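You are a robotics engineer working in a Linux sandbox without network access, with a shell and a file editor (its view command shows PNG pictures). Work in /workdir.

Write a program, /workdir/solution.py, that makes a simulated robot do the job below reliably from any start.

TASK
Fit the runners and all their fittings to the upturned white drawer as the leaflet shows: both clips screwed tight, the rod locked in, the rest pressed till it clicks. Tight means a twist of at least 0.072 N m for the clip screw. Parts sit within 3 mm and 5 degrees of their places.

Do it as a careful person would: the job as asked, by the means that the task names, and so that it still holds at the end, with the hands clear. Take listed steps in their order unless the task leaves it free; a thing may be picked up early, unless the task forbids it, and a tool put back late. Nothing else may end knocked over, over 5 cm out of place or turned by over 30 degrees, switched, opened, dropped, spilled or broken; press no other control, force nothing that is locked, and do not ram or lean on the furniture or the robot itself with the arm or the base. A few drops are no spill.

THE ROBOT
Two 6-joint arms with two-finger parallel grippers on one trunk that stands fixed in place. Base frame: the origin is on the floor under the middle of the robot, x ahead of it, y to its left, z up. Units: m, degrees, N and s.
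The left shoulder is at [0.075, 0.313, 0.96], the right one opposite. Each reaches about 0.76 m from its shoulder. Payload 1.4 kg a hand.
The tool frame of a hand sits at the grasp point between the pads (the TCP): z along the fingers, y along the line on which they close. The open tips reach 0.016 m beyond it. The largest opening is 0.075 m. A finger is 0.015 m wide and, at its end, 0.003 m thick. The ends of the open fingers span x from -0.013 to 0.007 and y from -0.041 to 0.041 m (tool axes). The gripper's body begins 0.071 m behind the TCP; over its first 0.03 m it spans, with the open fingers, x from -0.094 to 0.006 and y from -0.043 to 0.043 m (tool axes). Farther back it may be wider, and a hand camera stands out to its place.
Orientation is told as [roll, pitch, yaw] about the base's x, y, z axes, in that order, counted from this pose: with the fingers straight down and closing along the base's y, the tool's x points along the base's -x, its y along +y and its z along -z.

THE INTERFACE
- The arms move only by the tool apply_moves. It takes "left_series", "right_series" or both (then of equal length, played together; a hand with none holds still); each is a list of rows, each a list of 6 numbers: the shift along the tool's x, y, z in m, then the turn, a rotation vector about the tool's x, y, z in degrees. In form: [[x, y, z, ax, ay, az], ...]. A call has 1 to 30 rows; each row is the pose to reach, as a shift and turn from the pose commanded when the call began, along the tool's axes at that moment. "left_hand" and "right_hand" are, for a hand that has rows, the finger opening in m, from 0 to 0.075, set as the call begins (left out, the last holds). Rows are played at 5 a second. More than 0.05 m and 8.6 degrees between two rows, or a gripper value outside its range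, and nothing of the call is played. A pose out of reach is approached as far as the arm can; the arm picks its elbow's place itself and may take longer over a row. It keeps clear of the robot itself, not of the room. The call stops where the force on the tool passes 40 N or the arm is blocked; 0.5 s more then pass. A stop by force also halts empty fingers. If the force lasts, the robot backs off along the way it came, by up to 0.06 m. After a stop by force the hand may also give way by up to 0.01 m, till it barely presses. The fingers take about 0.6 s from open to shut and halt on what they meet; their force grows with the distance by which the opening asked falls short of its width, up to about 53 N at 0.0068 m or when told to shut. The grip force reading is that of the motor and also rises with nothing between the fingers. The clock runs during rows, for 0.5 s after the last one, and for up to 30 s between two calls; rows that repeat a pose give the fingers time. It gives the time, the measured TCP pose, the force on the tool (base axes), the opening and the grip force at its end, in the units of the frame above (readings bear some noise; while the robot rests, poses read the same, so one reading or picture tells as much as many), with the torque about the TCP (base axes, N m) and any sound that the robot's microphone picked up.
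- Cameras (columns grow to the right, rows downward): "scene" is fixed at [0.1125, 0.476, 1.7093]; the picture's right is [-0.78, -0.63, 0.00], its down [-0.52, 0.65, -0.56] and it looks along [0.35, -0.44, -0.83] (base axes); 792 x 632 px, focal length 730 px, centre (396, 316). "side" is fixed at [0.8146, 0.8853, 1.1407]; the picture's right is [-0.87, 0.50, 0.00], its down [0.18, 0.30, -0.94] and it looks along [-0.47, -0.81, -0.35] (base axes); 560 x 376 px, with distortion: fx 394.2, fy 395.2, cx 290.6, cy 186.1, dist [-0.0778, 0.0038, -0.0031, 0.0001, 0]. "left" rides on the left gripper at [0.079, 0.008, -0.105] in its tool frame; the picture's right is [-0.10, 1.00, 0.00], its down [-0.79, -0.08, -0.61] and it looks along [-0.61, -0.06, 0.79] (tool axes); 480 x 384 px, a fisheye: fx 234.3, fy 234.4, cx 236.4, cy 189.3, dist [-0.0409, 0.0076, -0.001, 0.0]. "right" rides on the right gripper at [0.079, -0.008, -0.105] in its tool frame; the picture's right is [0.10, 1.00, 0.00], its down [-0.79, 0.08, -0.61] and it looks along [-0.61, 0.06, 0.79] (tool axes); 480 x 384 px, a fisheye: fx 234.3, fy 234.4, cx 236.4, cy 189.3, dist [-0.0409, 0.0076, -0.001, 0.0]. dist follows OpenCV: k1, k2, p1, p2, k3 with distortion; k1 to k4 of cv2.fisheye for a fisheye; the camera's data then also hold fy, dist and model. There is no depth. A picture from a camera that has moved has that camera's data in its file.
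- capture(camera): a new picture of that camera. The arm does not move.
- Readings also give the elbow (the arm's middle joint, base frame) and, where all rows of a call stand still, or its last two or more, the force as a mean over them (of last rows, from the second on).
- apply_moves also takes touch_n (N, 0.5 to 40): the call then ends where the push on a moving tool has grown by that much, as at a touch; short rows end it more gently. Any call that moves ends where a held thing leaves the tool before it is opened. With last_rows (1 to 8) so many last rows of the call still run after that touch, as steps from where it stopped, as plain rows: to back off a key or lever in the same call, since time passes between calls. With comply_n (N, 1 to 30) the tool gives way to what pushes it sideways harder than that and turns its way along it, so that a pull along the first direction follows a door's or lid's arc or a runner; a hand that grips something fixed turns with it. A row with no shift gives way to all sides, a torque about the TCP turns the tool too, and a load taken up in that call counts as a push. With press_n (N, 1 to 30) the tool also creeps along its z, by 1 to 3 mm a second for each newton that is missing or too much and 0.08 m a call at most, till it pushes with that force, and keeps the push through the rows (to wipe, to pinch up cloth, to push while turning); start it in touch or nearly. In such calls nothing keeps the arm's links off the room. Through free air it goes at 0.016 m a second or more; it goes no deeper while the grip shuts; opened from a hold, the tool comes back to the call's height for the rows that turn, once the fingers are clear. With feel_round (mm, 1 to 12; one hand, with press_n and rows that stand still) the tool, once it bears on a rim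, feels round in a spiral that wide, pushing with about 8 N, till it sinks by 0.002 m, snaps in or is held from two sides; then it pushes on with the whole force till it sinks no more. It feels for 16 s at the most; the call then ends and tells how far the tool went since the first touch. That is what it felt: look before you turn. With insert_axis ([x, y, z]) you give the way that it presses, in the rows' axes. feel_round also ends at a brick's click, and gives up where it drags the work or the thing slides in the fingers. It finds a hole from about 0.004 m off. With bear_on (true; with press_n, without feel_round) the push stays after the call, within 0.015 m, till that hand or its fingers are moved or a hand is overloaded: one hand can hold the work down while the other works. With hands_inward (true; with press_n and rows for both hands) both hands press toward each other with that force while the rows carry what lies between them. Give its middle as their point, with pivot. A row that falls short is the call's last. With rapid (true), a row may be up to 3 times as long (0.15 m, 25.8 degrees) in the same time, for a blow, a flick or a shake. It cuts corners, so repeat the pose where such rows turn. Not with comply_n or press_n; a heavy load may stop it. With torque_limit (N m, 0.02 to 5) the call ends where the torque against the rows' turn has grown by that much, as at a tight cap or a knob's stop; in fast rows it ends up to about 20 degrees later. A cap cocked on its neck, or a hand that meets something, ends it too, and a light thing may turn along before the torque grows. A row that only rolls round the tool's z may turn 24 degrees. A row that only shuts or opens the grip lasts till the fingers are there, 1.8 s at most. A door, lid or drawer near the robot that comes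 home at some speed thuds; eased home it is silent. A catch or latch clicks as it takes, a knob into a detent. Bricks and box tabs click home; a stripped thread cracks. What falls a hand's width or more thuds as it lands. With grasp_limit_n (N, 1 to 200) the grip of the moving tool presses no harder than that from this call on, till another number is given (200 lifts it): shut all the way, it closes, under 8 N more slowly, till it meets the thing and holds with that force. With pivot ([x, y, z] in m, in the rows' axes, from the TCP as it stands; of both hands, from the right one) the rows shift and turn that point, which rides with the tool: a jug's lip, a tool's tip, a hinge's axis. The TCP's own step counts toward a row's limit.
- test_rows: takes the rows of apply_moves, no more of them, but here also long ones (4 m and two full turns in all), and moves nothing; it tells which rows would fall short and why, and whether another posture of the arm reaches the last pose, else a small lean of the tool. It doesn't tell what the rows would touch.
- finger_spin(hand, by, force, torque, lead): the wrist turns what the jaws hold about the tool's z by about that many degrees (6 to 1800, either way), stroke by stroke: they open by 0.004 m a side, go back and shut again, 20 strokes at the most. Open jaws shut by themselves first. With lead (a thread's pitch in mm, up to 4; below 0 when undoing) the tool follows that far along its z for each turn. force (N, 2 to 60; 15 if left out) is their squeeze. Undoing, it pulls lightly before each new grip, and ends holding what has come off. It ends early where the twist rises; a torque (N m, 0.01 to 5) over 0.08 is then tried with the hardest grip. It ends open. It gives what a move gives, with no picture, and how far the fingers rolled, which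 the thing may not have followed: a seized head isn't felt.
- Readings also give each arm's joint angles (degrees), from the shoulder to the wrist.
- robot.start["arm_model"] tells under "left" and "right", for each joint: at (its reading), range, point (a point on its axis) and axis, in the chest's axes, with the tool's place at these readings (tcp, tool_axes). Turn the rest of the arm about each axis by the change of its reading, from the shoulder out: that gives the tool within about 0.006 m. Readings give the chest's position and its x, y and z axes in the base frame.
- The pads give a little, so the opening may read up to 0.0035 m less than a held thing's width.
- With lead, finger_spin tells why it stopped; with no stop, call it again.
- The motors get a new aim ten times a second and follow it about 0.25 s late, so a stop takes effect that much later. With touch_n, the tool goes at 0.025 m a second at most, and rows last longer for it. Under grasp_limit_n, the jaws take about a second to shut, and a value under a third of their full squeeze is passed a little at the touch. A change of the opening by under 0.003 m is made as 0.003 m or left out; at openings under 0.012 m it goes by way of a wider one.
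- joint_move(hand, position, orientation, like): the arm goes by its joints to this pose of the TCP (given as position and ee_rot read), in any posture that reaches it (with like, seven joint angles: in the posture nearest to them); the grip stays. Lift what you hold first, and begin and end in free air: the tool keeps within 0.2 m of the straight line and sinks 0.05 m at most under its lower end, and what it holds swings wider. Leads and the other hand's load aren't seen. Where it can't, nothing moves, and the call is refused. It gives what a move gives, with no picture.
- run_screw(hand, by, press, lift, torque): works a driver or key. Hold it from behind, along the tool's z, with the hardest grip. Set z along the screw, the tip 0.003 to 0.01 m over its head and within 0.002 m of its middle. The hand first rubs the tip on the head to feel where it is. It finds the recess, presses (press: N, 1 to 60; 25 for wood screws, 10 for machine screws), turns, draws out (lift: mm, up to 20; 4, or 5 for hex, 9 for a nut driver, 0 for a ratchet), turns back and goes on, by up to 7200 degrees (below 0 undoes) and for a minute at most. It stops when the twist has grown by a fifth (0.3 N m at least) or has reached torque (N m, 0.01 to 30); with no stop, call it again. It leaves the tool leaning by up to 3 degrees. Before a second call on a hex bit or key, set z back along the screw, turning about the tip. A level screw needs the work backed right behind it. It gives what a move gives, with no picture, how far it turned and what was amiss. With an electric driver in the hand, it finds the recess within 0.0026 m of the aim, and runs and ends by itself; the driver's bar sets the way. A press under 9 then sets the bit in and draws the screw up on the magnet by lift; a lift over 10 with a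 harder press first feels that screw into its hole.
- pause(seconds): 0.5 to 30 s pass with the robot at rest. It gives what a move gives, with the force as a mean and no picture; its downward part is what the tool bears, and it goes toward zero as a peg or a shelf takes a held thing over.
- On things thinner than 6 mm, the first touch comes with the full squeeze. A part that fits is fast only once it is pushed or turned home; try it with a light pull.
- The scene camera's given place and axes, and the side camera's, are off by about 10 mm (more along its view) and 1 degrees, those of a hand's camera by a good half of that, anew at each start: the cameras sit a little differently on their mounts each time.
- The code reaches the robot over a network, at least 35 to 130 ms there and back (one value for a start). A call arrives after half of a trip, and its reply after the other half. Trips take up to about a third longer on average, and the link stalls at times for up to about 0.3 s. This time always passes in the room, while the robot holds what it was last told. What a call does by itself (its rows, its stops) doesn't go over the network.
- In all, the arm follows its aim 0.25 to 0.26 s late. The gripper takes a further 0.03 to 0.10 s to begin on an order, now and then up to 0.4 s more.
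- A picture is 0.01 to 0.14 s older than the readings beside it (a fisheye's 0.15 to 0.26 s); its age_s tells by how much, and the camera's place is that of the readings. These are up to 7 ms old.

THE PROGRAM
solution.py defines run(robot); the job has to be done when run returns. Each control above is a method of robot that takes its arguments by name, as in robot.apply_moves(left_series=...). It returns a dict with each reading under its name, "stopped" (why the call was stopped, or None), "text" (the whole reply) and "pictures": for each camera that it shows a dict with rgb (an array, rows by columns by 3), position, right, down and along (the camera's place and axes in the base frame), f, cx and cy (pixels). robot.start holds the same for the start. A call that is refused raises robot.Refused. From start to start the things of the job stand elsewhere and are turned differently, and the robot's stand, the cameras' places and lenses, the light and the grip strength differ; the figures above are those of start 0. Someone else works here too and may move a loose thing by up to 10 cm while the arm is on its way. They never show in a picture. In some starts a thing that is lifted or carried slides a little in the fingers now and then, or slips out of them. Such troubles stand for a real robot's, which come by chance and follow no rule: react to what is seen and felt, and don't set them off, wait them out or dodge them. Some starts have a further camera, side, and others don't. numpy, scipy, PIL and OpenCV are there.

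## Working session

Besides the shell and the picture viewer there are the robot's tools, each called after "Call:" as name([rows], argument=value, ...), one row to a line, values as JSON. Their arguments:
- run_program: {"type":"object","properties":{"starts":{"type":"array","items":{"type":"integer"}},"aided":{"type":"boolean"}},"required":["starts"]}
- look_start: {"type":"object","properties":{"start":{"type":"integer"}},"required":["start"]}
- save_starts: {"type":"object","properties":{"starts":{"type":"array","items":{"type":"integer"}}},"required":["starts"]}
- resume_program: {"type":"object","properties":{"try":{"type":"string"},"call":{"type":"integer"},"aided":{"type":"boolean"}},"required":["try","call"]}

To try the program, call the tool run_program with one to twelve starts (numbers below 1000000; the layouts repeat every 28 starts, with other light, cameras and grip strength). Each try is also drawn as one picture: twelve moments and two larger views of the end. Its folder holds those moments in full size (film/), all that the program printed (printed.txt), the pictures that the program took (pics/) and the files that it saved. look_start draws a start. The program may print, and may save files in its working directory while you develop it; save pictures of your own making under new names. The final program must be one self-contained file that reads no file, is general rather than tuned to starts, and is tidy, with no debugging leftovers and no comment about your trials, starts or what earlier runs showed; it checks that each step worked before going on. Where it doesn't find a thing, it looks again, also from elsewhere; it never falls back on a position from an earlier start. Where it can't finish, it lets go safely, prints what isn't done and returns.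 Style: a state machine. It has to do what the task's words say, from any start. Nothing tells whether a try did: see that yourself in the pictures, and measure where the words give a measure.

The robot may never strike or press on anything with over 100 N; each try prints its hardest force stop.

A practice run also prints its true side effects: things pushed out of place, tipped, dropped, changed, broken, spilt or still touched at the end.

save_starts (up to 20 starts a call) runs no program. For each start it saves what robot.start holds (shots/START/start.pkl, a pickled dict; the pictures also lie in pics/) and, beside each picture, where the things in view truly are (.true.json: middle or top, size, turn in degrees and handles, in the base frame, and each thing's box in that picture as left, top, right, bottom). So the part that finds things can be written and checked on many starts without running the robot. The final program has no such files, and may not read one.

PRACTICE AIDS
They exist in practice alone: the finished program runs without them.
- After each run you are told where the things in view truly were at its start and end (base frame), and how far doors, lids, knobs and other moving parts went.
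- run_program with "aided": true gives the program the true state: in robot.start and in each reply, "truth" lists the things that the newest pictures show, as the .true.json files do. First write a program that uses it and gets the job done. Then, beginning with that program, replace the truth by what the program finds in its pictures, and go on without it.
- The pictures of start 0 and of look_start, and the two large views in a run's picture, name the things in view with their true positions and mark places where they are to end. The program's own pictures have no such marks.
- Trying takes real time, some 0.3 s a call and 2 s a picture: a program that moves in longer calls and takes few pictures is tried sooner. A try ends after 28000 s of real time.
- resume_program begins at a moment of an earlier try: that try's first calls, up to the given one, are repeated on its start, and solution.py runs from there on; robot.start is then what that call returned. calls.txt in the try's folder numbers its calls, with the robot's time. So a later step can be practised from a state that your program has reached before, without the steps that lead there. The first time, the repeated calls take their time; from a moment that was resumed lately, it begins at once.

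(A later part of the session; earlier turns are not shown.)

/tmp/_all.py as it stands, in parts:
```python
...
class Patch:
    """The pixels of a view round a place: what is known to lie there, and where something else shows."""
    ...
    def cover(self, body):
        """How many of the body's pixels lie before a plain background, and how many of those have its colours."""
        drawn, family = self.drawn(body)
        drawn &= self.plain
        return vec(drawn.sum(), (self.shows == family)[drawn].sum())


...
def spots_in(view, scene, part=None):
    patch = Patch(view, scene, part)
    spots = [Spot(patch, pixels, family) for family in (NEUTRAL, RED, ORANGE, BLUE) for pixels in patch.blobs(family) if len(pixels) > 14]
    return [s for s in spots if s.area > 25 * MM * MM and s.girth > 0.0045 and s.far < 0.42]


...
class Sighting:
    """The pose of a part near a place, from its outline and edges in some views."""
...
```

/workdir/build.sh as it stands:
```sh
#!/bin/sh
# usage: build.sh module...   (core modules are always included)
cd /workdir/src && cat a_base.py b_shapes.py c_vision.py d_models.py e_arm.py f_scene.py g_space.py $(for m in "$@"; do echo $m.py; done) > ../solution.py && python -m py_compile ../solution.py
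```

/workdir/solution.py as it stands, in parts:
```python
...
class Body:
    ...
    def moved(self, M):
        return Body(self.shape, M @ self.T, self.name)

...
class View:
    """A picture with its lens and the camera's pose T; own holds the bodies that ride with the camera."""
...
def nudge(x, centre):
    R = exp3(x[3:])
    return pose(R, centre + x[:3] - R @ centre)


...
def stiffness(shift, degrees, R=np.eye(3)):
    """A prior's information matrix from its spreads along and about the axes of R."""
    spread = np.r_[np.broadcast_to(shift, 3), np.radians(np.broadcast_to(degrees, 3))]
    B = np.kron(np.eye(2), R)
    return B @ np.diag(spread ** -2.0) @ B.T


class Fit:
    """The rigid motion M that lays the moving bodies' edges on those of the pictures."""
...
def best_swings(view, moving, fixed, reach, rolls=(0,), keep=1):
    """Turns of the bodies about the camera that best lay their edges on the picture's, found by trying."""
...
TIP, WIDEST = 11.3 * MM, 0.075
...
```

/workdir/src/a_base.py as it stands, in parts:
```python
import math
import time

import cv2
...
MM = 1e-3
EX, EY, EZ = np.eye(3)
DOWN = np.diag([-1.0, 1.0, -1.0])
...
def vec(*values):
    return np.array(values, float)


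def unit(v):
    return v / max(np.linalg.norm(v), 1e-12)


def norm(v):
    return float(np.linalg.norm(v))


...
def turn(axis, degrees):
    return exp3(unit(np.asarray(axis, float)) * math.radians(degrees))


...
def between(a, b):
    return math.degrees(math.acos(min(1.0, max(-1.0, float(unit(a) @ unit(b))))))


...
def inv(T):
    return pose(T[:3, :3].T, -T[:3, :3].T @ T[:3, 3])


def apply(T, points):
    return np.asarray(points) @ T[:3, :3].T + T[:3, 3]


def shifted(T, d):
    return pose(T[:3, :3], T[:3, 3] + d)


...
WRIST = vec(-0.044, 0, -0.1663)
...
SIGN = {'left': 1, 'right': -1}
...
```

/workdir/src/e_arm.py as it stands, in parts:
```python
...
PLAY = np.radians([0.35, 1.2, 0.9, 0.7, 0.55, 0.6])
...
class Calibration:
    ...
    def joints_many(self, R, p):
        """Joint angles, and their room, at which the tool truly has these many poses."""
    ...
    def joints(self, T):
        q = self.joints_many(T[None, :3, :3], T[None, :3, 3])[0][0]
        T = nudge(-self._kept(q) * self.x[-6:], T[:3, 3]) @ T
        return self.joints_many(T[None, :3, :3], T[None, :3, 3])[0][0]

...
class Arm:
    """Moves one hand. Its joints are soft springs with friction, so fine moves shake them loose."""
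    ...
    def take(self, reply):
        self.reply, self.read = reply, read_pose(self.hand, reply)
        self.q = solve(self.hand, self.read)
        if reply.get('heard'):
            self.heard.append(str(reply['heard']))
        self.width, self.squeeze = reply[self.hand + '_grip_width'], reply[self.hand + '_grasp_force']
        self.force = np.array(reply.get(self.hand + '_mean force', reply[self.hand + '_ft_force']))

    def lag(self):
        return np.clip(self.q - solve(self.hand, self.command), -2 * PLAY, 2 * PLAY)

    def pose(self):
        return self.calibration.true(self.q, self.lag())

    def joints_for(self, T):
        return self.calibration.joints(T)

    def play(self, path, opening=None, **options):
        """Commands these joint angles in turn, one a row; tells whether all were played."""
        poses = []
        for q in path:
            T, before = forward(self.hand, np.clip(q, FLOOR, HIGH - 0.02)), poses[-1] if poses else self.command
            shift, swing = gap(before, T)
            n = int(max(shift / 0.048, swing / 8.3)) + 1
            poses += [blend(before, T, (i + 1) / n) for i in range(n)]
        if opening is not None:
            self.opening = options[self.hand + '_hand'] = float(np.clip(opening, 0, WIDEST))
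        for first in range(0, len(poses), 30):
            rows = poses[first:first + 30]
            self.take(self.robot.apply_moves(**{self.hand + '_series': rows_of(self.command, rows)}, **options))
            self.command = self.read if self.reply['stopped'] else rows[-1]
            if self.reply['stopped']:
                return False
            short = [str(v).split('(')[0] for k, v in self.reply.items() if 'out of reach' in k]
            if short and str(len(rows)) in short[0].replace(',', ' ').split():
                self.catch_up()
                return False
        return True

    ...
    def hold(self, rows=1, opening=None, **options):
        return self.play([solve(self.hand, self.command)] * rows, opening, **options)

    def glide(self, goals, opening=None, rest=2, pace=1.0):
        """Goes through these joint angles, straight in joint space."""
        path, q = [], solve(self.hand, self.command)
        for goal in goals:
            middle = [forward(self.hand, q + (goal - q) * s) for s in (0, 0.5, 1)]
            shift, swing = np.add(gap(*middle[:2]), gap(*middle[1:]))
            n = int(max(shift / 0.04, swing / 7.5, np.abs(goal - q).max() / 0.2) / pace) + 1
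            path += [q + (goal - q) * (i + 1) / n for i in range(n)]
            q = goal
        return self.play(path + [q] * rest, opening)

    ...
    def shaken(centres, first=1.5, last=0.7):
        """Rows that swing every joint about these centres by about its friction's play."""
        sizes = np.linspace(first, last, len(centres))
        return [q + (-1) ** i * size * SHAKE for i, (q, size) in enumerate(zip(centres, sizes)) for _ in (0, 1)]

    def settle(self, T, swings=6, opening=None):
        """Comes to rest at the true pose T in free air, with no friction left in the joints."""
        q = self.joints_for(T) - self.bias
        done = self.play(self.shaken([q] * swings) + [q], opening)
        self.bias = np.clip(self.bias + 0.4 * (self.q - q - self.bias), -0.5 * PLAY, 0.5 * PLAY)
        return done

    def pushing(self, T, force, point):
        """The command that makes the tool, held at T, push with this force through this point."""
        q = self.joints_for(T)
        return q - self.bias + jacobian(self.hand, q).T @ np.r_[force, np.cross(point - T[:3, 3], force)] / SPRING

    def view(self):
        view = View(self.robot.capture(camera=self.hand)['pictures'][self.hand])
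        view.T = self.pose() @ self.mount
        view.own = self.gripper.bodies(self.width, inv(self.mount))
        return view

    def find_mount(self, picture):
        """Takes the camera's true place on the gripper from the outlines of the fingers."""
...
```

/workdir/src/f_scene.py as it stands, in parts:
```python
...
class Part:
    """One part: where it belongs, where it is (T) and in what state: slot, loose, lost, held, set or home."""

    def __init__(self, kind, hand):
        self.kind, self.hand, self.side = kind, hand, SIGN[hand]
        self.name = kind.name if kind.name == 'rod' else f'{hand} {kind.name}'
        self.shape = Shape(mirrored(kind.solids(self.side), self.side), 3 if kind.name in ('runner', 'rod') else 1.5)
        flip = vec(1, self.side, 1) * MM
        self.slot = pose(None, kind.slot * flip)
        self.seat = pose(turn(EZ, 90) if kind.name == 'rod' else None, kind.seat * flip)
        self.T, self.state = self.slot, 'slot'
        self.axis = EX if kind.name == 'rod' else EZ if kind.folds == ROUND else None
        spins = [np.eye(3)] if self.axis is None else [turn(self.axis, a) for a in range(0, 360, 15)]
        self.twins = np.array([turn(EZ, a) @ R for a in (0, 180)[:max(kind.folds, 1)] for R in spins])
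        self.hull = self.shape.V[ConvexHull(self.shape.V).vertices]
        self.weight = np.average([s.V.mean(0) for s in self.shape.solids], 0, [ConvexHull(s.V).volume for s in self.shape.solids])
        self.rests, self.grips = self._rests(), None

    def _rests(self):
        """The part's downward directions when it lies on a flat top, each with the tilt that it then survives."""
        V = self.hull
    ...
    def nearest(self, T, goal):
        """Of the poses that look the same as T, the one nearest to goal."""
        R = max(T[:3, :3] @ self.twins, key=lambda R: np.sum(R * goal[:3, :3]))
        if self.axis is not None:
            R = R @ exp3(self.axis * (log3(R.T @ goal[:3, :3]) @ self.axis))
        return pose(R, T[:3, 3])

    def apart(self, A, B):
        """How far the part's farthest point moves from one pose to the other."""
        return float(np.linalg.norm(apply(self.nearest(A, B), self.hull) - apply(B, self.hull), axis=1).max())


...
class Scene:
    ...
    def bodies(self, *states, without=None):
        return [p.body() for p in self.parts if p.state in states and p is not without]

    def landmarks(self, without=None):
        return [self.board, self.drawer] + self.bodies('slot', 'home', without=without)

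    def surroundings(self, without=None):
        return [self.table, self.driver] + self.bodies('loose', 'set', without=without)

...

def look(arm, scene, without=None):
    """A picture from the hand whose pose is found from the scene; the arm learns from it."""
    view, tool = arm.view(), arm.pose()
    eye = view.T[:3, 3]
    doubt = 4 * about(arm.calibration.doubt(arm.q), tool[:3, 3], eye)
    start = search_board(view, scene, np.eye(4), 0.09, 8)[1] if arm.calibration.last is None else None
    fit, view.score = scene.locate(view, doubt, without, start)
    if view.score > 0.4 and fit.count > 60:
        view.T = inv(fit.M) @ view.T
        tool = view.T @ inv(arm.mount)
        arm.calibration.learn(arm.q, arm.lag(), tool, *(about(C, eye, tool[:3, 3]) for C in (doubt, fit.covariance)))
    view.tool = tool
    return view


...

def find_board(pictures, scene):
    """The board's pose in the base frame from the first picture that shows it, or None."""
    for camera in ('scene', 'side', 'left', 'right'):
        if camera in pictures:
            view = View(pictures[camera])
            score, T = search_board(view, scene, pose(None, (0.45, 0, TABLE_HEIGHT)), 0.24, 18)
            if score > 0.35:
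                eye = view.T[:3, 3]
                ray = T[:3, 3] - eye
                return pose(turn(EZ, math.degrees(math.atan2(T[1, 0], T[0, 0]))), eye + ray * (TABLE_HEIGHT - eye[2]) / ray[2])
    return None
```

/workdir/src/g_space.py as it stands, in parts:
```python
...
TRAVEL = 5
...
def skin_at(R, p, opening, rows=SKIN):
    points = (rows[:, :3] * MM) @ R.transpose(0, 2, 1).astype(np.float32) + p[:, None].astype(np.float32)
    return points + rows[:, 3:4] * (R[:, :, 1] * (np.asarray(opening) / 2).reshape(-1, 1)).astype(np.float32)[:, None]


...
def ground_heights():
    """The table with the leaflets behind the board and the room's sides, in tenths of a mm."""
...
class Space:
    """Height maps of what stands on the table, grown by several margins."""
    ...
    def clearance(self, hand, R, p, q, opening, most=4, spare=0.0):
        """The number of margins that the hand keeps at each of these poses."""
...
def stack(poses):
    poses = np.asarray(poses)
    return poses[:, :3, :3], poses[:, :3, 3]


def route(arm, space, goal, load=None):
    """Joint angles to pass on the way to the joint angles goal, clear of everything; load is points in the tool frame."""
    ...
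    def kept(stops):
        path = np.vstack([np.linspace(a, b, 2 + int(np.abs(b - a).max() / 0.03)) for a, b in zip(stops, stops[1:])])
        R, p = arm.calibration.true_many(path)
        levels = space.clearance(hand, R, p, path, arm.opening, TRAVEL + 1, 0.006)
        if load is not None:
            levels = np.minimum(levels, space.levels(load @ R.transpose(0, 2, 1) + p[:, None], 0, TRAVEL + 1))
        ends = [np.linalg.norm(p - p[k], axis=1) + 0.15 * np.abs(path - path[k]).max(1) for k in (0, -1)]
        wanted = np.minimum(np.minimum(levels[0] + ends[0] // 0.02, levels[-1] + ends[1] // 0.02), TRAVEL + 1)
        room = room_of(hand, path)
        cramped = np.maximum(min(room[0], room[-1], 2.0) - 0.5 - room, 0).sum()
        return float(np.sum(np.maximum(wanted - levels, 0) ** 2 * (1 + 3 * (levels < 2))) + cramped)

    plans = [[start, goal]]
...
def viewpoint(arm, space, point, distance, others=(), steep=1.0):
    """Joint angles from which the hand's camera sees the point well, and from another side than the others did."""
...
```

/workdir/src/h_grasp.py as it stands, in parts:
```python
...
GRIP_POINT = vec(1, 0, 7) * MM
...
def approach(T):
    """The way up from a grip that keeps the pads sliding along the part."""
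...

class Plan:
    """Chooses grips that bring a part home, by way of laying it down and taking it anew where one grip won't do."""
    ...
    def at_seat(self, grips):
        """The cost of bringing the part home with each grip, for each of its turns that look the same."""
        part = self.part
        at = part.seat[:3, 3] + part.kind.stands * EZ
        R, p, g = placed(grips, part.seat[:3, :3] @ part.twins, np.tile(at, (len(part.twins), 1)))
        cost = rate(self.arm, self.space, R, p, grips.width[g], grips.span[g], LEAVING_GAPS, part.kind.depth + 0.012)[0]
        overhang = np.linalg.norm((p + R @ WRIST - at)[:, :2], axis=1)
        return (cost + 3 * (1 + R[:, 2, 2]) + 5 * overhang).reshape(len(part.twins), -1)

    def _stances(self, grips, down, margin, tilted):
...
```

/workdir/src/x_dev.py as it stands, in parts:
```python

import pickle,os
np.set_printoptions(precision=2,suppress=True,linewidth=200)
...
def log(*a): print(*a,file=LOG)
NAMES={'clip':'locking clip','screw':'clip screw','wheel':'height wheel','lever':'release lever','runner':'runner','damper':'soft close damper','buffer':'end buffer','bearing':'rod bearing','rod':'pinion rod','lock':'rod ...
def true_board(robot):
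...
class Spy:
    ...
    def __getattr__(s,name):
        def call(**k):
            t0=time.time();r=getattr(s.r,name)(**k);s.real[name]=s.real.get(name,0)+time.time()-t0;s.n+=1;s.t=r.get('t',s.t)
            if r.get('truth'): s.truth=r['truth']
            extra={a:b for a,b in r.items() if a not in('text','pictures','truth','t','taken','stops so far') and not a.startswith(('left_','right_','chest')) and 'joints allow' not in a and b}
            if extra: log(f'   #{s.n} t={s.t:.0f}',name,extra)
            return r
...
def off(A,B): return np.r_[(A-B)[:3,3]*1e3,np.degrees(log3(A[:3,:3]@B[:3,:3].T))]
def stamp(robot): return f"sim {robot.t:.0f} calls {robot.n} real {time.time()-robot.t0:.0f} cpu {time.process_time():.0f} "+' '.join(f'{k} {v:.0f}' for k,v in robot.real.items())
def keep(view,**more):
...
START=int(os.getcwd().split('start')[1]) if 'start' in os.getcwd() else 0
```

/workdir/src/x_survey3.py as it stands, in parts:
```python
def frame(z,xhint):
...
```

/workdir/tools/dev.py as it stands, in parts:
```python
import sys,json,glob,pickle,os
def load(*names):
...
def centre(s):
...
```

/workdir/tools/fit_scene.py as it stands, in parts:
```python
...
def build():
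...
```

```bash
cd /workdir; python - <<'E'
p='src/e_arm.py';s=open(p).read()
old=s[s.index("    def settle(self, T"):s.index("    def pushing(self")]
new='''    def settle(self, T, by=(), swings=6, opening=None):
        """Comes to rest at the true pose T in free air, by way of some poses, with no friction left in the joints."""
        q = self.joints_for(T) - self.bias
        way = self.shaken([self.joints_for(P) - self.bias for P in by], 1.25, 1.15)
        done = self.play(way + self.shaken([q] * swings, 1.3 if way else 1.5) + [q], opening)
        if done and swings > 3:
            self.bias = np.clip(self.bias + 0.4 * (self.q - q - self.bias), -0.5 * PLAY, 0.5 * PLAY)
        return done

    def miss(self, T):
        return self.pose()[:3, 3] - T[:3, 3]

'''
s=s.replace(old,new)
s=s.replace('''        view = View(self.robot.capture(camera=self.hand)['pictures'][self.hand])
''','''        reply = self.robot.capture(camera=self.hand)
        self.listen(reply)
        view = View(reply['pictures'][self.hand])
''').replace('''        if reply.get('heard'):
            self.heard.append(str(reply['heard']))
''','''        self.listen(reply)
''').replace('''    def lag(self):''','''    def listen(self, reply):
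        self.heard += re.findall('snap|click|pop|crack|thud', str(reply.get('heard', '')))

    def lag(self):''').replace("def glide(self, goals, opening=None, rest=2, pace=1.0):","def glide(self, goals, opening=None, rest=2):").replace("np.abs(goal - q).max() / 0.2) / pace) + 1","np.abs(goal - q).max() / 0.2)) + 1")
s=s.replace('''            n = int(max(shift / 0.048, swing / 8.3)) + 1
''','''            n = int(max(shift / 0.048, swing / 8.3) / (3 if options.get('rapid') else 1)) + 1
''')
open(p,'w').write(s)
p='src/a_base.py';s=open(p).read()
s=s.replace("import math\nimport time\n","import math\nimport re\n");open(p,'w').write(s)
p='src/x_dev.py';s=open(p).read()
s=s.replace("import pickle,os","import pickle,os,time,traceback");open(p,'w').write(s)
p='tools/dev.py';s=open(p).read()
s=s.replace("import sys,json,glob,pickle,os","import sys,json,glob,pickle,os,time");open(p,'w').write(s)
p='src/f_scene.py';s=open(p).read()
s=s.replace('''def look(arm, scene, without=None):
    """A picture from the hand whose pose is found from the scene; the arm learns from it."""
    view, tool = arm.view(), arm.pose()
''','''def look(arm, scene, without=None, load=None):
    """A picture from the hand whose pose is found from the scene; the arm learns from it. load is a body in the tool frame."""
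    view, tool = arm.view(), arm.pose()
    fingers = view.own
    view.own = fingers + ([] if load is None else [load.moved(inv(arm.mount))])
''').replace("    view.tool = tool\n","    view.tool, view.own = tool, fingers\n")
s=s.replace("        self.rests, self.grips = self._rests(), None\n","""        self.rests, self.grips = self._rests(), None
        self.pegs = vec(0, 0, 0) if kind.name == 'rod' else self.shape.V[self.shape.V[:, 2] < -MM].mean(0) * vec(1, 1, 0)
        self.hint, self.failed, self.tries = None, [], 0
""").replace('''    """One part: where it belongs, where it is (T) and in what state: slot, loose, lost, held, set or home."""''','''    """One part: where it belongs, where it is (T) and in what state: slot, loose, lost, held, set (in its holes) or home."""''')
s=s.replace("self.bodies('slot', 'home', without=without)","self.bodies('slot', 'home', without=without)")
open(p,'w').write(s)
p='src/h_grasp.py';s=open(p).read()
s=s.replace('''        overhang = np.linalg.norm((p + R @ WRIST - at)[:, :2], axis=1)
        return (cost + 3 * (1 + R[:, 2, 2]) + 5 * overhang).reshape(len(part.twins), -1)
''','''        overhang = np.linalg.norm((R @ (WRIST - GRIP_POINT))[:, :2], axis=1)
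        aside = np.linalg.norm((grips.p + grips.R @ GRIP_POINT - part.pegs)[g, :2], axis=1) / (0.012 + 0.1 * part.shape.radius)
        return (cost + 3 * (1 + R[:, 2, 2]) + 5 * overhang + 0.6 * np.minimum(aside, 1.5) ** 2).reshape(len(part.twins), -1)
''').replace("LEAVING_GAPS, part.kind.depth + 0.012)[0]","LEAVING_GAPS, part.kind.depth + 0.006)[0]")
open(p,'w').write(s)
p='src/g_space.py';s=open(p).read()
s=s.replace('''        return float(np.sum(np.maximum(wanted - levels, 0) ** 2 * (1 + 3 * (levels < 2))) + cramped)
''','''        overboard = 0 if load is None else np.maximum(min(p[0, 0], p[-1, 0], -0.15) - 0.012 - p[:, 0], 0).sum() / 0.05
        return float(np.sum(np.maximum(wanted - levels, 0) ** 2 * (1 + 3 * (levels < 2))) + cramped + overboard)
''')
open(p,'w').write(s)
E
cat > src/j_job.py <<'E'


# ---------------------------------------------------------------- the job

STEPS = (('clip',), ('screw',), ('lever', 'wheel'), ('runner',), ('damper', 'buffer'), ('bearing',), ('rod',), ('lock',))
SURVEY = ((-0.15, 0.38), (0.06, 0.44), (0.19, 0.33), (0.195, 0.13), (-0.185, 0.19))
WIDER_SURVEY = ((-0.06, 0.06), (0.06, 0.08), (-0.02, 0.2), (-0.08, 0.52), (0.13, 0.52), (0.24, 0.22), (0.22, 0.0), (-0.17, 0.03))
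ENTRIES = {'clip': vec(5, 0, 0) * MM, 'runner': vec(4, -4, 0) * MM}
PUSHES = {'clip': (10,), 'runner': (14, 20, 25, 27), 'rod': (8,)}
MOST_TRIES, MOST_PECKS = 10, 12
TIGHT = 0.072


class Trouble(Exception):
    """A move didn't go as planned."""


def must(done):
    if not done:
        raise Trouble


def raised(T, height, way=EZ):
    return shifted(T, height * way)


class Job:
    """The state machine. Each state is a method that returns the next one, or None when there is no more to do."""

    def __init__(self, robot, scene, board):
        self.robot, self.scene, self.ground = robot, scene, ground_heights()
        self.arms = {hand: Arm(robot, hand, board) for hand in SIGN}
        self.arm = self.arms['left']
        self.order = [p for i, kinds in enumerate(STEPS) for hand in ('left', 'right', 'right', 'left')[2 * (i % 2):][:2]
                      for kind in kinds for p in scene.parts if (p.kind.name, p.hand) == (kind, hand)]
        self.part = self.plan = self.held = self.target = None
        self.width, self.sure, self.pecked, self.barren = 0.0, False, False, []

    # ------------------------------------------------------------ moving and looking

    def space(self, without=None):
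        return Space(self.ground, self.scene.landmarks(without) + self.scene.surroundings(without)[1:])

    def load(self):
        return None if self.held is None else self.part.body(self.held)

    def use(self, hand):
        if self.arm.hand != hand:
            self.go(self.arm.rest, WIDEST)
            self.arm = self.arms[hand]

    def go(self, goal, opening=None, space=None):
        arm, load = self.arm, self.load()
        arm.opening = arm.opening if opening is None else max(opening, arm.opening)
        points = None if load is None else apply(load.T, load.shape.points[::3])
        stops, fault = route(arm, space or self.space(), goal, points)
        note('go', len(stops), fault)
        must(arm.glide(stops, opening))

    def hover(self, T, opening=None, lowest=0.012):
        """Goes to a free place above the tool pose T; gives the poses that lead down from there."""
        arm, load, way, space = self.arm, self.load(), approach(T), self.space()
        heights = lowest + np.arange(6) * 0.007
        p = T[:3, 3] + np.outer(heights, way)
        R = np.repeat(T[None, :3, :3], len(p), 0)
        q, room = arm.calibration.joints_many(R, p)
        levels = space.clearance(arm.hand, R, p, q, arm.width if opening is None else opening, TRAVEL + 1)
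        if load is not None:
            levels = np.minimum(levels, space.levels(apply(load.T, load.shape.points[::3]) @ R[0].T + p[:, None], 0, TRAVEL + 1))
        height = heights[np.argmax(levels - 0.01 * np.arange(len(p)) + 9 * np.minimum(room - 0.3, 0))]
        self.go(arm.joints_for(raised(T, height, way)), opening, space)
        return np.r_[height, np.linspace(height, 0, 2 + int(height / 0.007))[:-1]]

    def look(self):
        part = self.part if self.part is not None and self.part.state != 'slot' else None
        expected = self.arm.pose()
        view = look(self.arm, self.scene, part, self.load())
        note_view(self, view, expected)
        return view

    def look_at(self, point, distance, others=()):
        q = viewpoint(self.arm, self.space(), point, distance, [v.T[:3, 3] for v in others])
        if q is None:
            return []
        self.go(q, WIDEST)
        return [self.look()]

    def rise(self, height, opening=None):
        """Draws the hand straight up, shaking it so that it doesn't drag."""
        T = self.arm.pose()
        way = EZ if self.held is not None else approach(T)
        heights = np.r_[0.002, 0.005, np.linspace(0.009, height, 1 + int(height / 0.009))]
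        poses = [raised(T, h, way) for h in heights]
        must(self.arm.settle(poses[-1], poses[:-1], 1, opening))

    def reach(self, T, by=(), close=0.0009):
        """Settles at T until the hand is that close to it; gives the distance that is left."""
        must(self.arm.settle(T, by))
        for _ in range(2):
            if norm(self.arm.miss(T) * vec(1, 1, 0.6)) > close:
                must(self.arm.settle(T))
        note('reach', self.arm.miss(T) * 1e3)
        return norm(self.arm.miss(T))

    def refit(self, view, T, prior):
        """The score, cover and pose with which the part in hand or at rest fits a view near the pose T."""
        part, scene = self.part, self.scene
        body = part.body(T)
        fit = Fit([view], [body], scene.landmarks(part) + scene.surroundings(part), body.centre(), prior, None, (5, 3.5, 2.5, 1.5), 300)
        return fit.score * (fit.count > 8), fit.M @ T

    def shows(self, view, T):
        """Whether the part's colour shows where it would at the pose T; None if the view can't tell."""
        body = self.part.body(T)
        drawn, shown = Patch(view, self.scene, self.part, body.centre(), body.shape.radius).cover(body)
        note('cover', drawn, shown)
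        return None if drawn < 40 else bool(shown > 0.4 * drawn)

    def lose(self, place):
        self.part.state, self.part.hint, self.held = 'lost', place, None
        return self.choose

    # ------------------------------------------------------------ finding the parts

    def survey(self):
        for hand in ('right', 'left'):
            self.use(hand)
            self.arm.find_mount(self.robot.start['pictures'][hand])
            must(self.arm.glide([self.arm.rest]))
            views = [self.look()] + self.tour(SURVEY)
            for part in self.scene.parts:
                if part.hand == hand:
                    drawn, shown = sum(Patch(v, self.scene, part, part.body().centre(), part.shape.radius).cover(part.body()) for v in views)
                    part.state = 'lost' if shown < 0.25 * drawn else 'slot'
            note('missing', [p.name for p in self.scene.parts if p.state == 'lost'])
            self.identify(views, [p for p in self.scene.parts if p.hand == hand])
        return self.choose

    def tour(self, places):
        points = [vec(x, y * self.arm.side, 0) for x, y in places]
        space = self.space()
        return [v for point in points for v in self.look_at(point + (space.height(point) + 0.008) * EZ, 0.23)]

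    def identify(self, views, parts):
        """Takes a closer look at whatever the views show that could be one of these parts, while any is lost."""
        spots = [(spot, k) for k, view in enumerate(views) for spot in spots_in(view, self.scene)]
        backing = [len({j for other, j in spots if other.family == spot.family and norm(other.place - spot.place) < 0.018})
                   for spot, _ in spots]
        spots = list(zip([spot for spot, _ in spots], backing))
        for _ in range(3 + 2 * sum(p.state == 'lost' for p in parts)):
            ranked = [(spot.unlike(p) - 2.0 * min(n, 3), spot) for spot, n in spots for p in parts if p.state == 'lost'
                      if all(norm(spot.place - place) > 0.012 for place in self.barren)]
            unlike, spot = min(ranked, key=lambda r: r[0], default=(math.inf, None))
            if unlike > 5:
                return
            found = self.inspect(spot.place, [p for p in parts if p.state == 'lost' and spot.unlike(p) < 14])
            note('spot', spot.place * 1e3, round(unlike, 1), found and found.name)
            points = spot.place[None] if found is None else apply(found.T, found.shape.points)
            spots = [(s, n) for s, n in spots if s.family != spot.family or np.linalg.norm(points - s.place, axis=1).min() > 0.012]

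    def inspect(self, place, parts, views=()):
        """Looks at a place from several sides until it is clear which of the parts lies there, and how; gives that part."""
        views, best = list(views), None
        for count in range(2, 5):
            while len(views) < count:
                more = self.look_at(place, 0.15, views)
                if not more:
                    break
                views += more
            if not views:
                return None
            space = self.space()
            sightings = sorted((Sighting(p, views, self.scene, space, place) for p in parts), key=lambda s: -s.score)
            best = sightings[0]
            lead = min([best.lead] + [best.score - s.score for s in sightings[1:]])
            note('sighting', [(s.part.name, round(s.score, 2)) for s in sightings], round(lead, 2), best.T is not None and told_off(self, best.part, best.T))
            if best.score < 0.25 or best.score < 0.4 and count > 2 or best.score > 0.6 and lead > 0.05 or len(views) < count:
                break
            place = best.part.body(best.T).centre()
        if best.score < 0.45:
            return None
        best.part.T, best.part.state, best.part.hint = best.T, 'loose', None
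        return best.part

    def find(self):
        part, hint = self.part, self.part.hint
        other = 'right' if part.hand == 'left' else 'left'
        part.tries += 1
        if hint is not None:
            self.use(part.hand if hint[1] * part.side > -0.15 else other)
            if not self.inspect(hint, [part]):
                self.identify(self.look_at(hint, 0.26), [part])
        for hand, places in ((part.hand, SURVEY), (part.hand, WIDER_SURVEY), (other, SURVEY + WIDER_SURVEY)):
            if part.state == 'lost':
                self.use(hand)
                views = self.tour(places)
                drawn, shown = sum(Patch(v, self.scene, part, part.slot[:3, 3], 2 * part.shape.radius).cover(part.body(part.slot)) for v in views)
                if drawn > 100 and shown > 0.55 * drawn and not part.failed:
                    part.T, part.state = part.slot, 'slot'
                self.identify(views, [p for p in self.scene.parts if p.hand == part.hand])
        part.hint = None
        part.tries += 3 * (part.state == 'lost')
        return self.choose

    # ------------------------------------------------------------ taking and carrying

    def choose(self):
        self.part = part = next((p for p in self.order if p.state != 'home'), None)
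        if part is None:
            return self.review
        note_part(self)
        if part.tries > MOST_TRIES:
            return None
        if part.state == 'lost':
            return self.find
        self.use(part.hand)
        return self.tighten if part.state == 'set' and part.kind.name == 'screw' else self.take

    def take(self):
        part, arm = self.part, self.arm
        part.tries += 1
        self.plan = Plan(arm, part, self.space(part))
        take = self.plan.take(part.failed)
        note_take(self, take)
        if take is None:
            return self.lose(part.body().centre())
        top = apply(part.T, part.hull)[:, 2].max() - apply(take.tool, TIP * EZ)[2]
        heights = self.hover(take.tool, take.opening, min(max(top, 0.006), 0.022) + 0.007)
        view = self.look()
        if part.state == 'loose' or part.kind.name == 'rod':
            prior = stiffness((0.0015, 0.0015, 0.0012), (1.5, 1.5, 4)) if part.state == 'loose' else stiffness((0.01, 0.0004, 0.0004), 0.3)
        else:
            prior = stiffness(0.0004, 0.7)
        score, T = self.refit(view, part.T, prior)
        shown = self.shows(view, T)
        note('hover', round(score, 2), shown, off(T, part.T), told_off(self, part, T))
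        if shown is False or score < (0.2 if shown else 0.3) or part.apart(T, part.T) > 0.006:
            return self.lose(part.body().centre())
        M, part.T = T @ inv(part.T), T
        tool, way = M @ take.tool, approach(take.tool)
        if self.reach(tool, [raised(tool, h, way) for h in heights]) > 0.003:
            part.failed.append(take.tool)
            self.rise(heights[0])
            return self.lose(part.body().centre()) if part.state == 'loose' else self.choose
        must(arm.hold(5, 0.0, grasp_limit_n=200))
        note('shut', arm.width, take.width, arm.squeeze)
        if arm.width < 0.003:
            part.failed.append(take.tool)
            must(arm.hold(3, take.opening))
            self.rise(heights[0])
            return self.lose(part.body().centre())
        fitting = -0.0042 < arm.width - take.width < 0.001
        self.sure, self.width = part.state != 'loose' and fitting, max(arm.width + MM, take.width * fitting)
        seated, part.state, self.held = part.state == 'set', 'held', take.held
        view = self.look()
        self.held = self.squared(inv(view.tool) @ M @ take.lying, take.held)
        self.sure = self.see_held(view, 2.0 if take.skewed else 1.0, True) or self.sure
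        part.failed += [] if self.sure else [take.tool]
        if seated:
            self.target, self.pecked = part.nearest(part.seat, view.tool @ self.held), False
            return self.press
        self.rise(0.012 + (0.012 if part.kind.name in ('screw', 'rod') else 0.004))
        return self.carry

    @staticmethod
    def squared(held, planned):
        """The part's pose in the hand once the pads have turned and pushed it to lie flat between them."""
        axis, middle = planned[1, :3], apply(inv(planned), GRIP_POINT)
        swing = np.cross(held[:3, :3] @ axis, EY)
        held = nudge(np.r_[0, 0, 0, unit(swing) * math.asin(min(norm(swing), 1))], apply(held, middle)) @ held
        return shifted(held, -apply(held, middle)[1] * EY)

    def see_held(self, view, doubt=1.0, resting=False):
        """Corrects the part's pose in the hand from a view; tells whether the view showed it convincingly."""
        part, tool = self.part, view.tool
        fixed, R, pivot = self.scene.landmarks(part) + self.scene.surroundings(part), tool[:3, :3], apply(tool, GRIP_POINT)
        body = part.body(tool @ self.held)
        prior = stiffness(vec(0.7 * doubt, 0.25, 0.7 * doubt) * MM, (0.6, 1.5 * doubt, 0.6), R)
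        prior[2, 2] += resting * (0.35 * doubt * MM) ** -2
        best = Fit([view], [body], fixed, pivot, prior, None, (4, 2.5, 1.5), 300)
        first = best.score
        if best.score < 0.5:
            prior = stiffness((0.003, 0.0003, 0.003), (0.8, 20, 0.8), R)
            for swing in (0, -15, 15, -35, 35):
                turned_by = nudge(np.r_[0, 0, 0, R[:, 1] * math.radians(swing)], pivot)
                for start in best_swings(view, [body.moved(turned_by)], fixed, 12, keep=1 + (swing == 0)):
                    shift = (apply(start, pivot) - pivot) @ R * vec(1, 0, 1) @ R.T
                    fit = Fit([view], [body], fixed, pivot, prior, shifted(turned_by, shift), (5, 3.5, 2.5, 1.5), 300)
                    if fit.score > max(best.score, first + 0.12, 0.42) and fit.count > 15:
                        best = fit
        note('held', round(first, 2), round(best.score, 2), best.count, off(inv(tool) @ best.M @ body.T, self.held), told_off(self, part, best.M @ body.T))
        if best.score > 0.25 and best.count > 8:
            self.held = inv(tool) @ best.M @ body.T
        return best.score > 0.33 and best.count > 8

    def holding(self):
        must(self.arm.width > 0.003)

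    def carry(self):
        self.holding()
        place = self.plan.leave(self.held, self.width, self.sure)
        note_leave(self, place)
        if place is None:
            self.target = raised(self.arm.pose() @ self.held, -0.01)
            return self.lay
        self.target = place[0]
        return self.insert if place[1] else self.lay

    def lay(self):
        """Lays the held part down, to take it anew."""
        part, arm, space = self.part, self.arm, self.space()
        tool = self.target @ inv(self.held)
        heights = self.hover(tool)
        self.holding()
        self.see_held(self.look())
        corners = apply(tool @ self.held, part.hull)
        tips = skin_at(tool[None, :3, :3], tool[None, :3, 3], self.width + 0.007)[0]
        drop = min((corners[:, 2] - space.height(corners)).min(), (tips[:, 2] - space.height(tips)).min() - 0.0005)
        tool = raised(tool, -drop)
        must(arm.settle(tool, [raised(tool, h) for h in heights], 4))
        place = part.body(arm.pose() @ self.held).centre()
        self.release()
        note('laid', place * 1e3, told(self, part, place))
        self.lose(place)
        self.inspect(place, [part], [self.look()])
        return self.choose

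    def release(self):
        arm, T, space = self.arm, self.arm.pose(), self.space(self.part)
        gaps = self.width + 2 * vec(6, 3.5, 1.7) * MM
        levels = space.clearance(arm.hand, *stack([raised(T, MM)] * 3), np.tile(arm.q, (3, 1)), np.minimum(gaps, WIDEST), 2)
        opening, self.held = gaps[np.argmax(levels + vec(0, 0.1, 0.2) * (levels == 0))], None
        self.part.state = 'lost'
        must(arm.hold(3, opening))
        self.rise(0.028)

    # ------------------------------------------------------------ fitting

    def at(self, height, aside=0.0):
        """The tool's pose for the held part this high over its seat."""
        return shifted(self.target, height * EZ + aside) @ inv(self.held)

    def offset(self):
        """Where the held part's pegs are, from where they are to be."""
        return apply(self.arm.pose() @ self.held, self.part.pegs) - apply(self.target, self.part.pegs)

    def push(self, steps, aside=0.0, rest=1):
        """Pushes the held part straight down, shaking; each step is a height and a force."""
        arm, point = self.arm, apply(self.target, self.part.pegs) + aside
        path = [arm.pushing(self.at(height, aside), -force * EZ, point) for height, force in steps]
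        return arm.play(arm.shaken(path, 1.2, 1.1) + path[-1:] * rest)

    def insert(self):
        """Dabs the pegs on their holes, looking after each miss, until they sink in."""
        part, arm, depth = self.part, self.arm, self.part.kind.depth
        entry = ENTRIES.get(part.kind.name, 0 * EZ) * vec(1, part.side, 1)
        heights = self.hover(self.at(depth + 0.0025, entry), lowest=0.006)
        self.holding()
        view = self.look()
        self.see_held(view)
        along = unit((apply(self.target, part.pegs) - view.T[:3, 3]) * vec(1, 1, 0) + 1e-6)
        holes = np.array([[x, y, 0] for x in np.arange(-4, 4.1, 0.25) for y in np.arange(-4, 4.1, 0.25)]) * MM
        belief = np.exp(-0.5 * ((holes @ along / 0.0012) ** 2 + (holes @ np.cross(EZ, along) / 0.0007) ** 2)) + 0.002
        way, aside = [self.at(depth + 0.0025 + h, entry * min(h / 0.004, 1)) for h in heights], 0 * EZ
        for peck in range(MOST_PECKS):
            self.reach(self.at(depth + 0.0025, aside), way, 0.0011)
            if peck == 0 and len(heights) > 4:
                self.see_held(self.look())
            must(self.push([(depth + h * MM, f) for h, f in ((1, 0), (0, 0.5), (-1, 1.5), (-1, 2.5), (-2, 2.5))], aside))
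            if depth - 0.003 < self.offset()[2] < depth - 0.001:
                must(self.push([(depth - 0.002, 4), (depth - 0.003, 4.5), (depth - 0.003, 4.5)], aside))
            self.holding()
            note('peck', aside * 1e3, off(arm.pose() @ self.held, self.target), told(self, part, self.target[:3, 3]))
            if self.offset()[2] < depth - 0.0024:
                self.pecked = True
                return self.press
            view = self.look()
            touching = abs(self.offset()[2] - depth) < 0.0024
            if touching:
                ray = unit(apply(view.tool, GRIP_POINT) - view.T[:3, 3])
                slide = (depth - self.offset()[2]) * ray * ray[2] / (ray[2] ** 2 + 0.15)
                self.held = inv(view.tool) @ shifted(view.tool @ self.held, 0.7 * slide)
            self.see_held(view, 1.0)
            if touching:
                belief *= 1 - 0.8 * np.exp(-0.5 * ((holes - self.offset())[:, :2] ** 2).sum(1) / 0.00055 ** 2)
            aside = holes[cv2.GaussianBlur(belief.reshape(33, 33), (0, 0), 2).argmax()] * (peck > 0)
            way = []
        self.rise(0.02)
        self.sure = False
        return self.carry

    def press(self):
        """Pushes the part home in the grip, until it clicks."""
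        part, arm, name = self.part, self.arm, self.part.kind.name
        arm.heard, force = [], 2.5
        if name == 'screw':
            must(self.push([(h, 2) for h in np.linspace(self.offset()[2], part.kind.stands, 6)] + [(part.kind.stands, 3)] * 2))
        for goal in PUSHES.get(name, (13, 18, 23, 27)) if name != 'screw' else ():
            height = np.clip(self.offset()[2], 0, part.kind.depth)
            done = self.push(zip(np.linspace(height, 0.5 * MM, 5), np.linspace(force, goal, 5)), rest=2)
            force = goal if done else 0.0
            note('push', goal, off(arm.pose() @ self.held, self.target), arm.force, arm.heard, told(self, part, self.target[:3, 3]))
            if self.clicked() or not done:
                break
        height = self.offset()[2]
        if force > 3:
            self.push([(max(height, 0), f) for f in np.linspace(force, 4 if name == 'runner' else 1.5, 5)[1:]])
        self.holding()
        self.release()
        return self.check

    def clicked(self):
        sounds = [s for s in self.arm.heard if s in ('snap', 'click', 'pop')]
        return bool(sounds) and sounds[-1] != 'pop'

    def check(self):
        """Looks whether the part that was let go sits in its place."""
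        part, name = self.part, self.part.kind.name
        expected = raised(self.target, part.kind.stands)
        view = self.look()
        score, T = self.refit(view, expected, stiffness((0.0007, 0.0007, 0.0015), 1.5))
        note('check', round(score, 2), off(T, expected), self.arm.heard, told(self, part, self.target[:3, 3]))
        if self.clicked():
            part.T, part.state = self.target, 'home'
        elif score < 0.25 or part.apart(T, expected) > 0.0035:
            return self.lose(part.body(expected).centre())
        elif name in ('clip', 'rod') or not self.pecked:
            part.T, part.state = self.target, 'home'
        else:
            part.T, part.state = raised(expected, MM * (name != 'screw')), 'set'
        return self.choose

    def strokes(self, space):
        """Tool poses at the screw's head, from the start to the end of the longest turn that the hand can make."""
        arm, best = self.arm, []
        for lean in (12, 6, 18, 0):
            R = np.array([turn(EZ, yaw) @ turn(EY, -lean) @ DOWN for yaw in range(220, -221, -10)])
            p = self.part.seat[:3, 3] + 0.0012 * EZ + math.sin(math.radians(lean)) * 0.003 * EZ - R @ vec(0.002 + lean / 12e3, 0, TIP)
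            q, room = arm.calibration.joints_many(R, p)
            free = (room > 3) & (space.clearance(arm.hand, R, p + 0.001 * EZ, q, 0.016, 2) > 1)
            runs = [run[free[run]] for run in np.split(np.arange(len(R)), np.flatnonzero(~free))]
            run = max(runs, key=len)
            run = run[max(len(run) - 21, 0) // 2:][:21]
            if len(run) > len(best) + 2:
                best = [pose(R[i], p[i]) for i in run]
        return best

    def tighten(self):
        """Turns the screw in by its head, stroke by stroke, until it twice resists with more than the twist asked."""
        part, arm = self.part, self.arm
        part.tries += 1
        head, poses = part.seat[:3, 3], self.strokes(self.space(part))
        note('strokes', len(poses), poses and between(poses[0][:3, 2], -EZ))
        must(len(poses) > 3)
        heights = self.hover(poses[0], 0.018, 0.014)
        self.look()
        squeeze, twists, firm, turned_by = 20, [], 0, 0
        way = [raised(poses[0], h) for h in heights]
        for stroke in range(4200 // (10 * len(poses))):
            self.reach(poses[0], way, 0.0013)
            if stroke % 6 == 0:
                self.look()
                self.reach(poses[0], (), 0.0013)
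            must(arm.hold(5, 0.0, grasp_limit_n=squeeze))
            if 0.006 < arm.width < 0.0105:
                path = [arm.pushing(T, -1.0 * EZ, head) for T in poses]
                must(arm.play(path + path[-1:], rapid=True))
                twist = arm.reply[arm.hand + '_moment'][2]
                excess = twist - np.median(twists[:7]) if len(twists) > 2 else 0.0
                twists.append(twist)
                turned_by += 10 * len(poses) - 10
                firm += excess > TIGHT + 0.025
                if turned_by > 1800 and 0.035 < excess <= TIGHT + 0.025 or turned_by > 2800:
                    squeeze = min(squeeze + 6, 45)
                note('stroke', turned_by, twist, round(excess, 2), arm.width, arm.squeeze, arm.miss(poses[-1]) * 1e3, told(self, part, head))
            else:
                note('no grip', arm.width)
                self.look()
            must(arm.hold(2, 0.018))
            if firm == 2:
                break
            back = [arm.joints_for(raised(T, 0.009 if turned_by < 1200 else 0.006)) for T in poses[::-2] + poses[:1]]
            must(arm.play(back[:1] + back, rapid=True))
            way = [raised(poses[0], h) for h in (0.006, 0.003)]
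        self.rise(0.025)
        if firm == 2:
            part.T, part.state = part.seat, 'home'
            return self.choose
        self.target, self.pecked = part.seat, True
        return self.check

    # ------------------------------------------------------------ ending

    def review(self):
        return None

    def recover(self):
        """Gets clear after a move was stopped, and goes on with the part if it is still in the hand."""
        part, arm = self.part, self.arm
        if part is not None:
            part.tries += 1
        place = apply(arm.pose(), GRIP_POINT)
        arm.hold(3)
        if self.held is not None and arm.width > 0.003:
            self.rise(0.025)
            return self.carry if part.tries <= MOST_TRIES else self.lay
        if self.held is not None or part is not None and part.state == 'lost':
            self.lose(place * vec(1, 1, 0) + (self.space().height(place) + 0.006) * EZ)
        self.rise(0.03, min(arm.width + 0.008, WIDEST))
        return self.survey if part is None else self.choose

    def leave(self):
        self.go(self.arm.rest, None if self.held is not None else WIDEST)


def run(robot):
    scene = Scene()
    board = find_board(robot.start['pictures'], scene)
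    if board is None:
        print('Nothing is done: the board with the drawer was not found.')
        return
    job = Job(robot, scene, board)
    state, troubles = job.survey, 0
    while state is not None and troubles < 40:
        try:
            state = state()
        except (Trouble, robot.Refused):
            state, troubles = job.recover, troubles + 1
    job.leave()
    left = [part.name for part in job.order if part.state != 'home']
    print('Not fitted: ' + ', '.join(left) if left else 'All parts are fitted.')
E
cat > src/x_run.py <<'E'

def fmt(a):
    if isinstance(a,(float,np.floating)): return f'{a:.4g}'
    if isinstance(a,np.ndarray): return '['+' '.join(f'{x:.1f}' for x in a.ravel())+']'
    if isinstance(a,(tuple,list)): return '('+' '.join(map(fmt,a))+')'
    return str(a)
SPY=None
def note(*a): log(f'{SPY.t:5.0f} '+' '.join(map(fmt,a)))
def truth_of(job,part,near):
    if not SPY.truth or BOARD is None: return None
    L=[t for t in SPY.truth if NAMES[part.kind.name] in t['name']]
    if not L: return None
    t=min(L,key=lambda t:norm(t['centre']-BOARD-near))
    return t if norm(t['centre']-BOARD-near)<0.12 else None
def told(job,part,near):
    t=truth_of(job,part,near)
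    return '' if t is None else 'TRUE'+fmt(((t['centre']-BOARD)*1e3,t['yaw'],t['tilt']))
def told_off(job,part,T):
    c=part.body(T).centre();t=truth_of(job,part,c)
    return f'tilt {between(T[:3,2],EZ):.0f}'+('' if t is None else f"/{t['tilt']} ERR"+fmt((c+BOARD-t['centre'])*1e3))
VIEWS=open('views.pk','wb')
def note_view(job,view,expected):
    SPY.pics=getattr(SPY,'pics',0)+1
    d=keep(view,hand=job.arm.hand,n=SPY.pics,call=SPY.n,tool=view.tool,held=job.held,part=job.part and job.part.name,parts=[(p.state,p.T) for p in job.scene.parts],q=job.arm.q,mount=job.arm.mount);del d['rgb']
    pickle.dump(d,VIEWS);VIEWS.flush();note(f'  view {SPY.pics} #{SPY.n}',round(view.score,2),off(view.tool,expected))
def att(T): return f"lean{between(T[:3,2],-EZ):.0f}{'c' if T[2,0]<-0.05 else 'f'} cz{T[2,1]:.1f}"
def note_part(job): note('==',job.part.name,job.part.state,job.part.tries,f'#{SPY.n}',job.part.body().centre()*1e3,f'tilt {between(job.part.T[:3,2],EZ):.0f}')
def note_take(job,t):
    if t is None: return note('take NONE')
    G=inv(t.held);note(f'take {t.cost:.1f} w{t.width*1e3:.0f} o{t.opening*1e3:.0f}',att(t.tool),'tip',apply(G,(0,0,TIP))*1e3,'c',G[:3,1],'SKEW'*t.skewed)
def note_leave(job,L): note('leave',L and (L[1],att(L[0]@inv(job.held)),L[0][:3,3]*1e3,f'tilt {between(L[0][:3,2],EZ):.0f}'))
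def run(robot):
    global SPY,BOARD
    SPY=robot=Spy(robot);BOARD=true_board(robot)[:3,3] if robot.start.get('truth') else None
    scene=Scene();board=find_board(robot.start['pictures'],scene);note('board',board[:3,3]*1e3)
    job=Job(robot,scene,board);DEV(job);state,troubles=job.survey,0;skipped=[]
    while troubles<25:
        if state is None:
            if job.part is None or job.held is not None: break
            skipped.append(job.part);note('GIVE UP',job.part.name)
            job.order=[p for p in job.order if p is not job.part and not(p.kind.host==job.part.kind.name and job.part.hand in(p.hand,'left' if p.kind.name=='rod' else ''))];state=job.choose
        if robot.t>LIMIT and job.held is None: note('TIME');break
        try: state=state()
        except Exception as e:
            note('TROUBLE',state.__name__,repr(e)[:100],traceback.format_exc()[-700:] if not isinstance(e,Trouble) else [f.name for f in traceback.extract_tb(e.__traceback__)][1:-1]);state=job.recover;troubles+=1+4*(not isinstance(e,Trouble))
    job.leave();note('END',stamp(robot))
    print('left:',[p.name for p in skipped+job.order if p.state!='home'],'troubles',troubles,stamp(robot)[:40])
E
cat > src/x_mode.py <<'E'
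LIMIT=1500
def DEV(job):
    hand='left' if START//28%2==0 else 'right'
    job.order=[p for p in job.order if p.hand==hand and p.kind.name not in('rod',)]
E
python - <<'E'
p='/workdir/src/x_dev.py';s=open(p).read()
s=s.replace("""if a not in('text','pictures','truth','t','taken','stops so far')""","""if a not in('text','pictures','truth','t','taken','stops so far','head pan, tilt')""");open(p,'w').write(s)
E
sh build.sh i_find h_grasp j_job x_dev x_run x_mode && python -m pyflakes solution.py 2>/dev/null | head; grep -n "def raised" solution.py
```

```text
1233:    def raised(q, height, back):
1856:def raised(T, height, way=EZ):
```

```bash
cd /workdir; sed -i 's/LIMIT=1500/LIMIT=420/' src/x_mode.py; cat >> src/x_mode.py <<'E'
    if START in(83,55): job.order=[p for p in job.order if p.kind.name not in('screw',)]
    if START==83: job.order=[p for p in job.order if p.kind.name not in('clip','wheel','lever')]
E
sh build.sh i_find h_grasp j_job x_dev x_run x_mode
```

```text
(no output)
```

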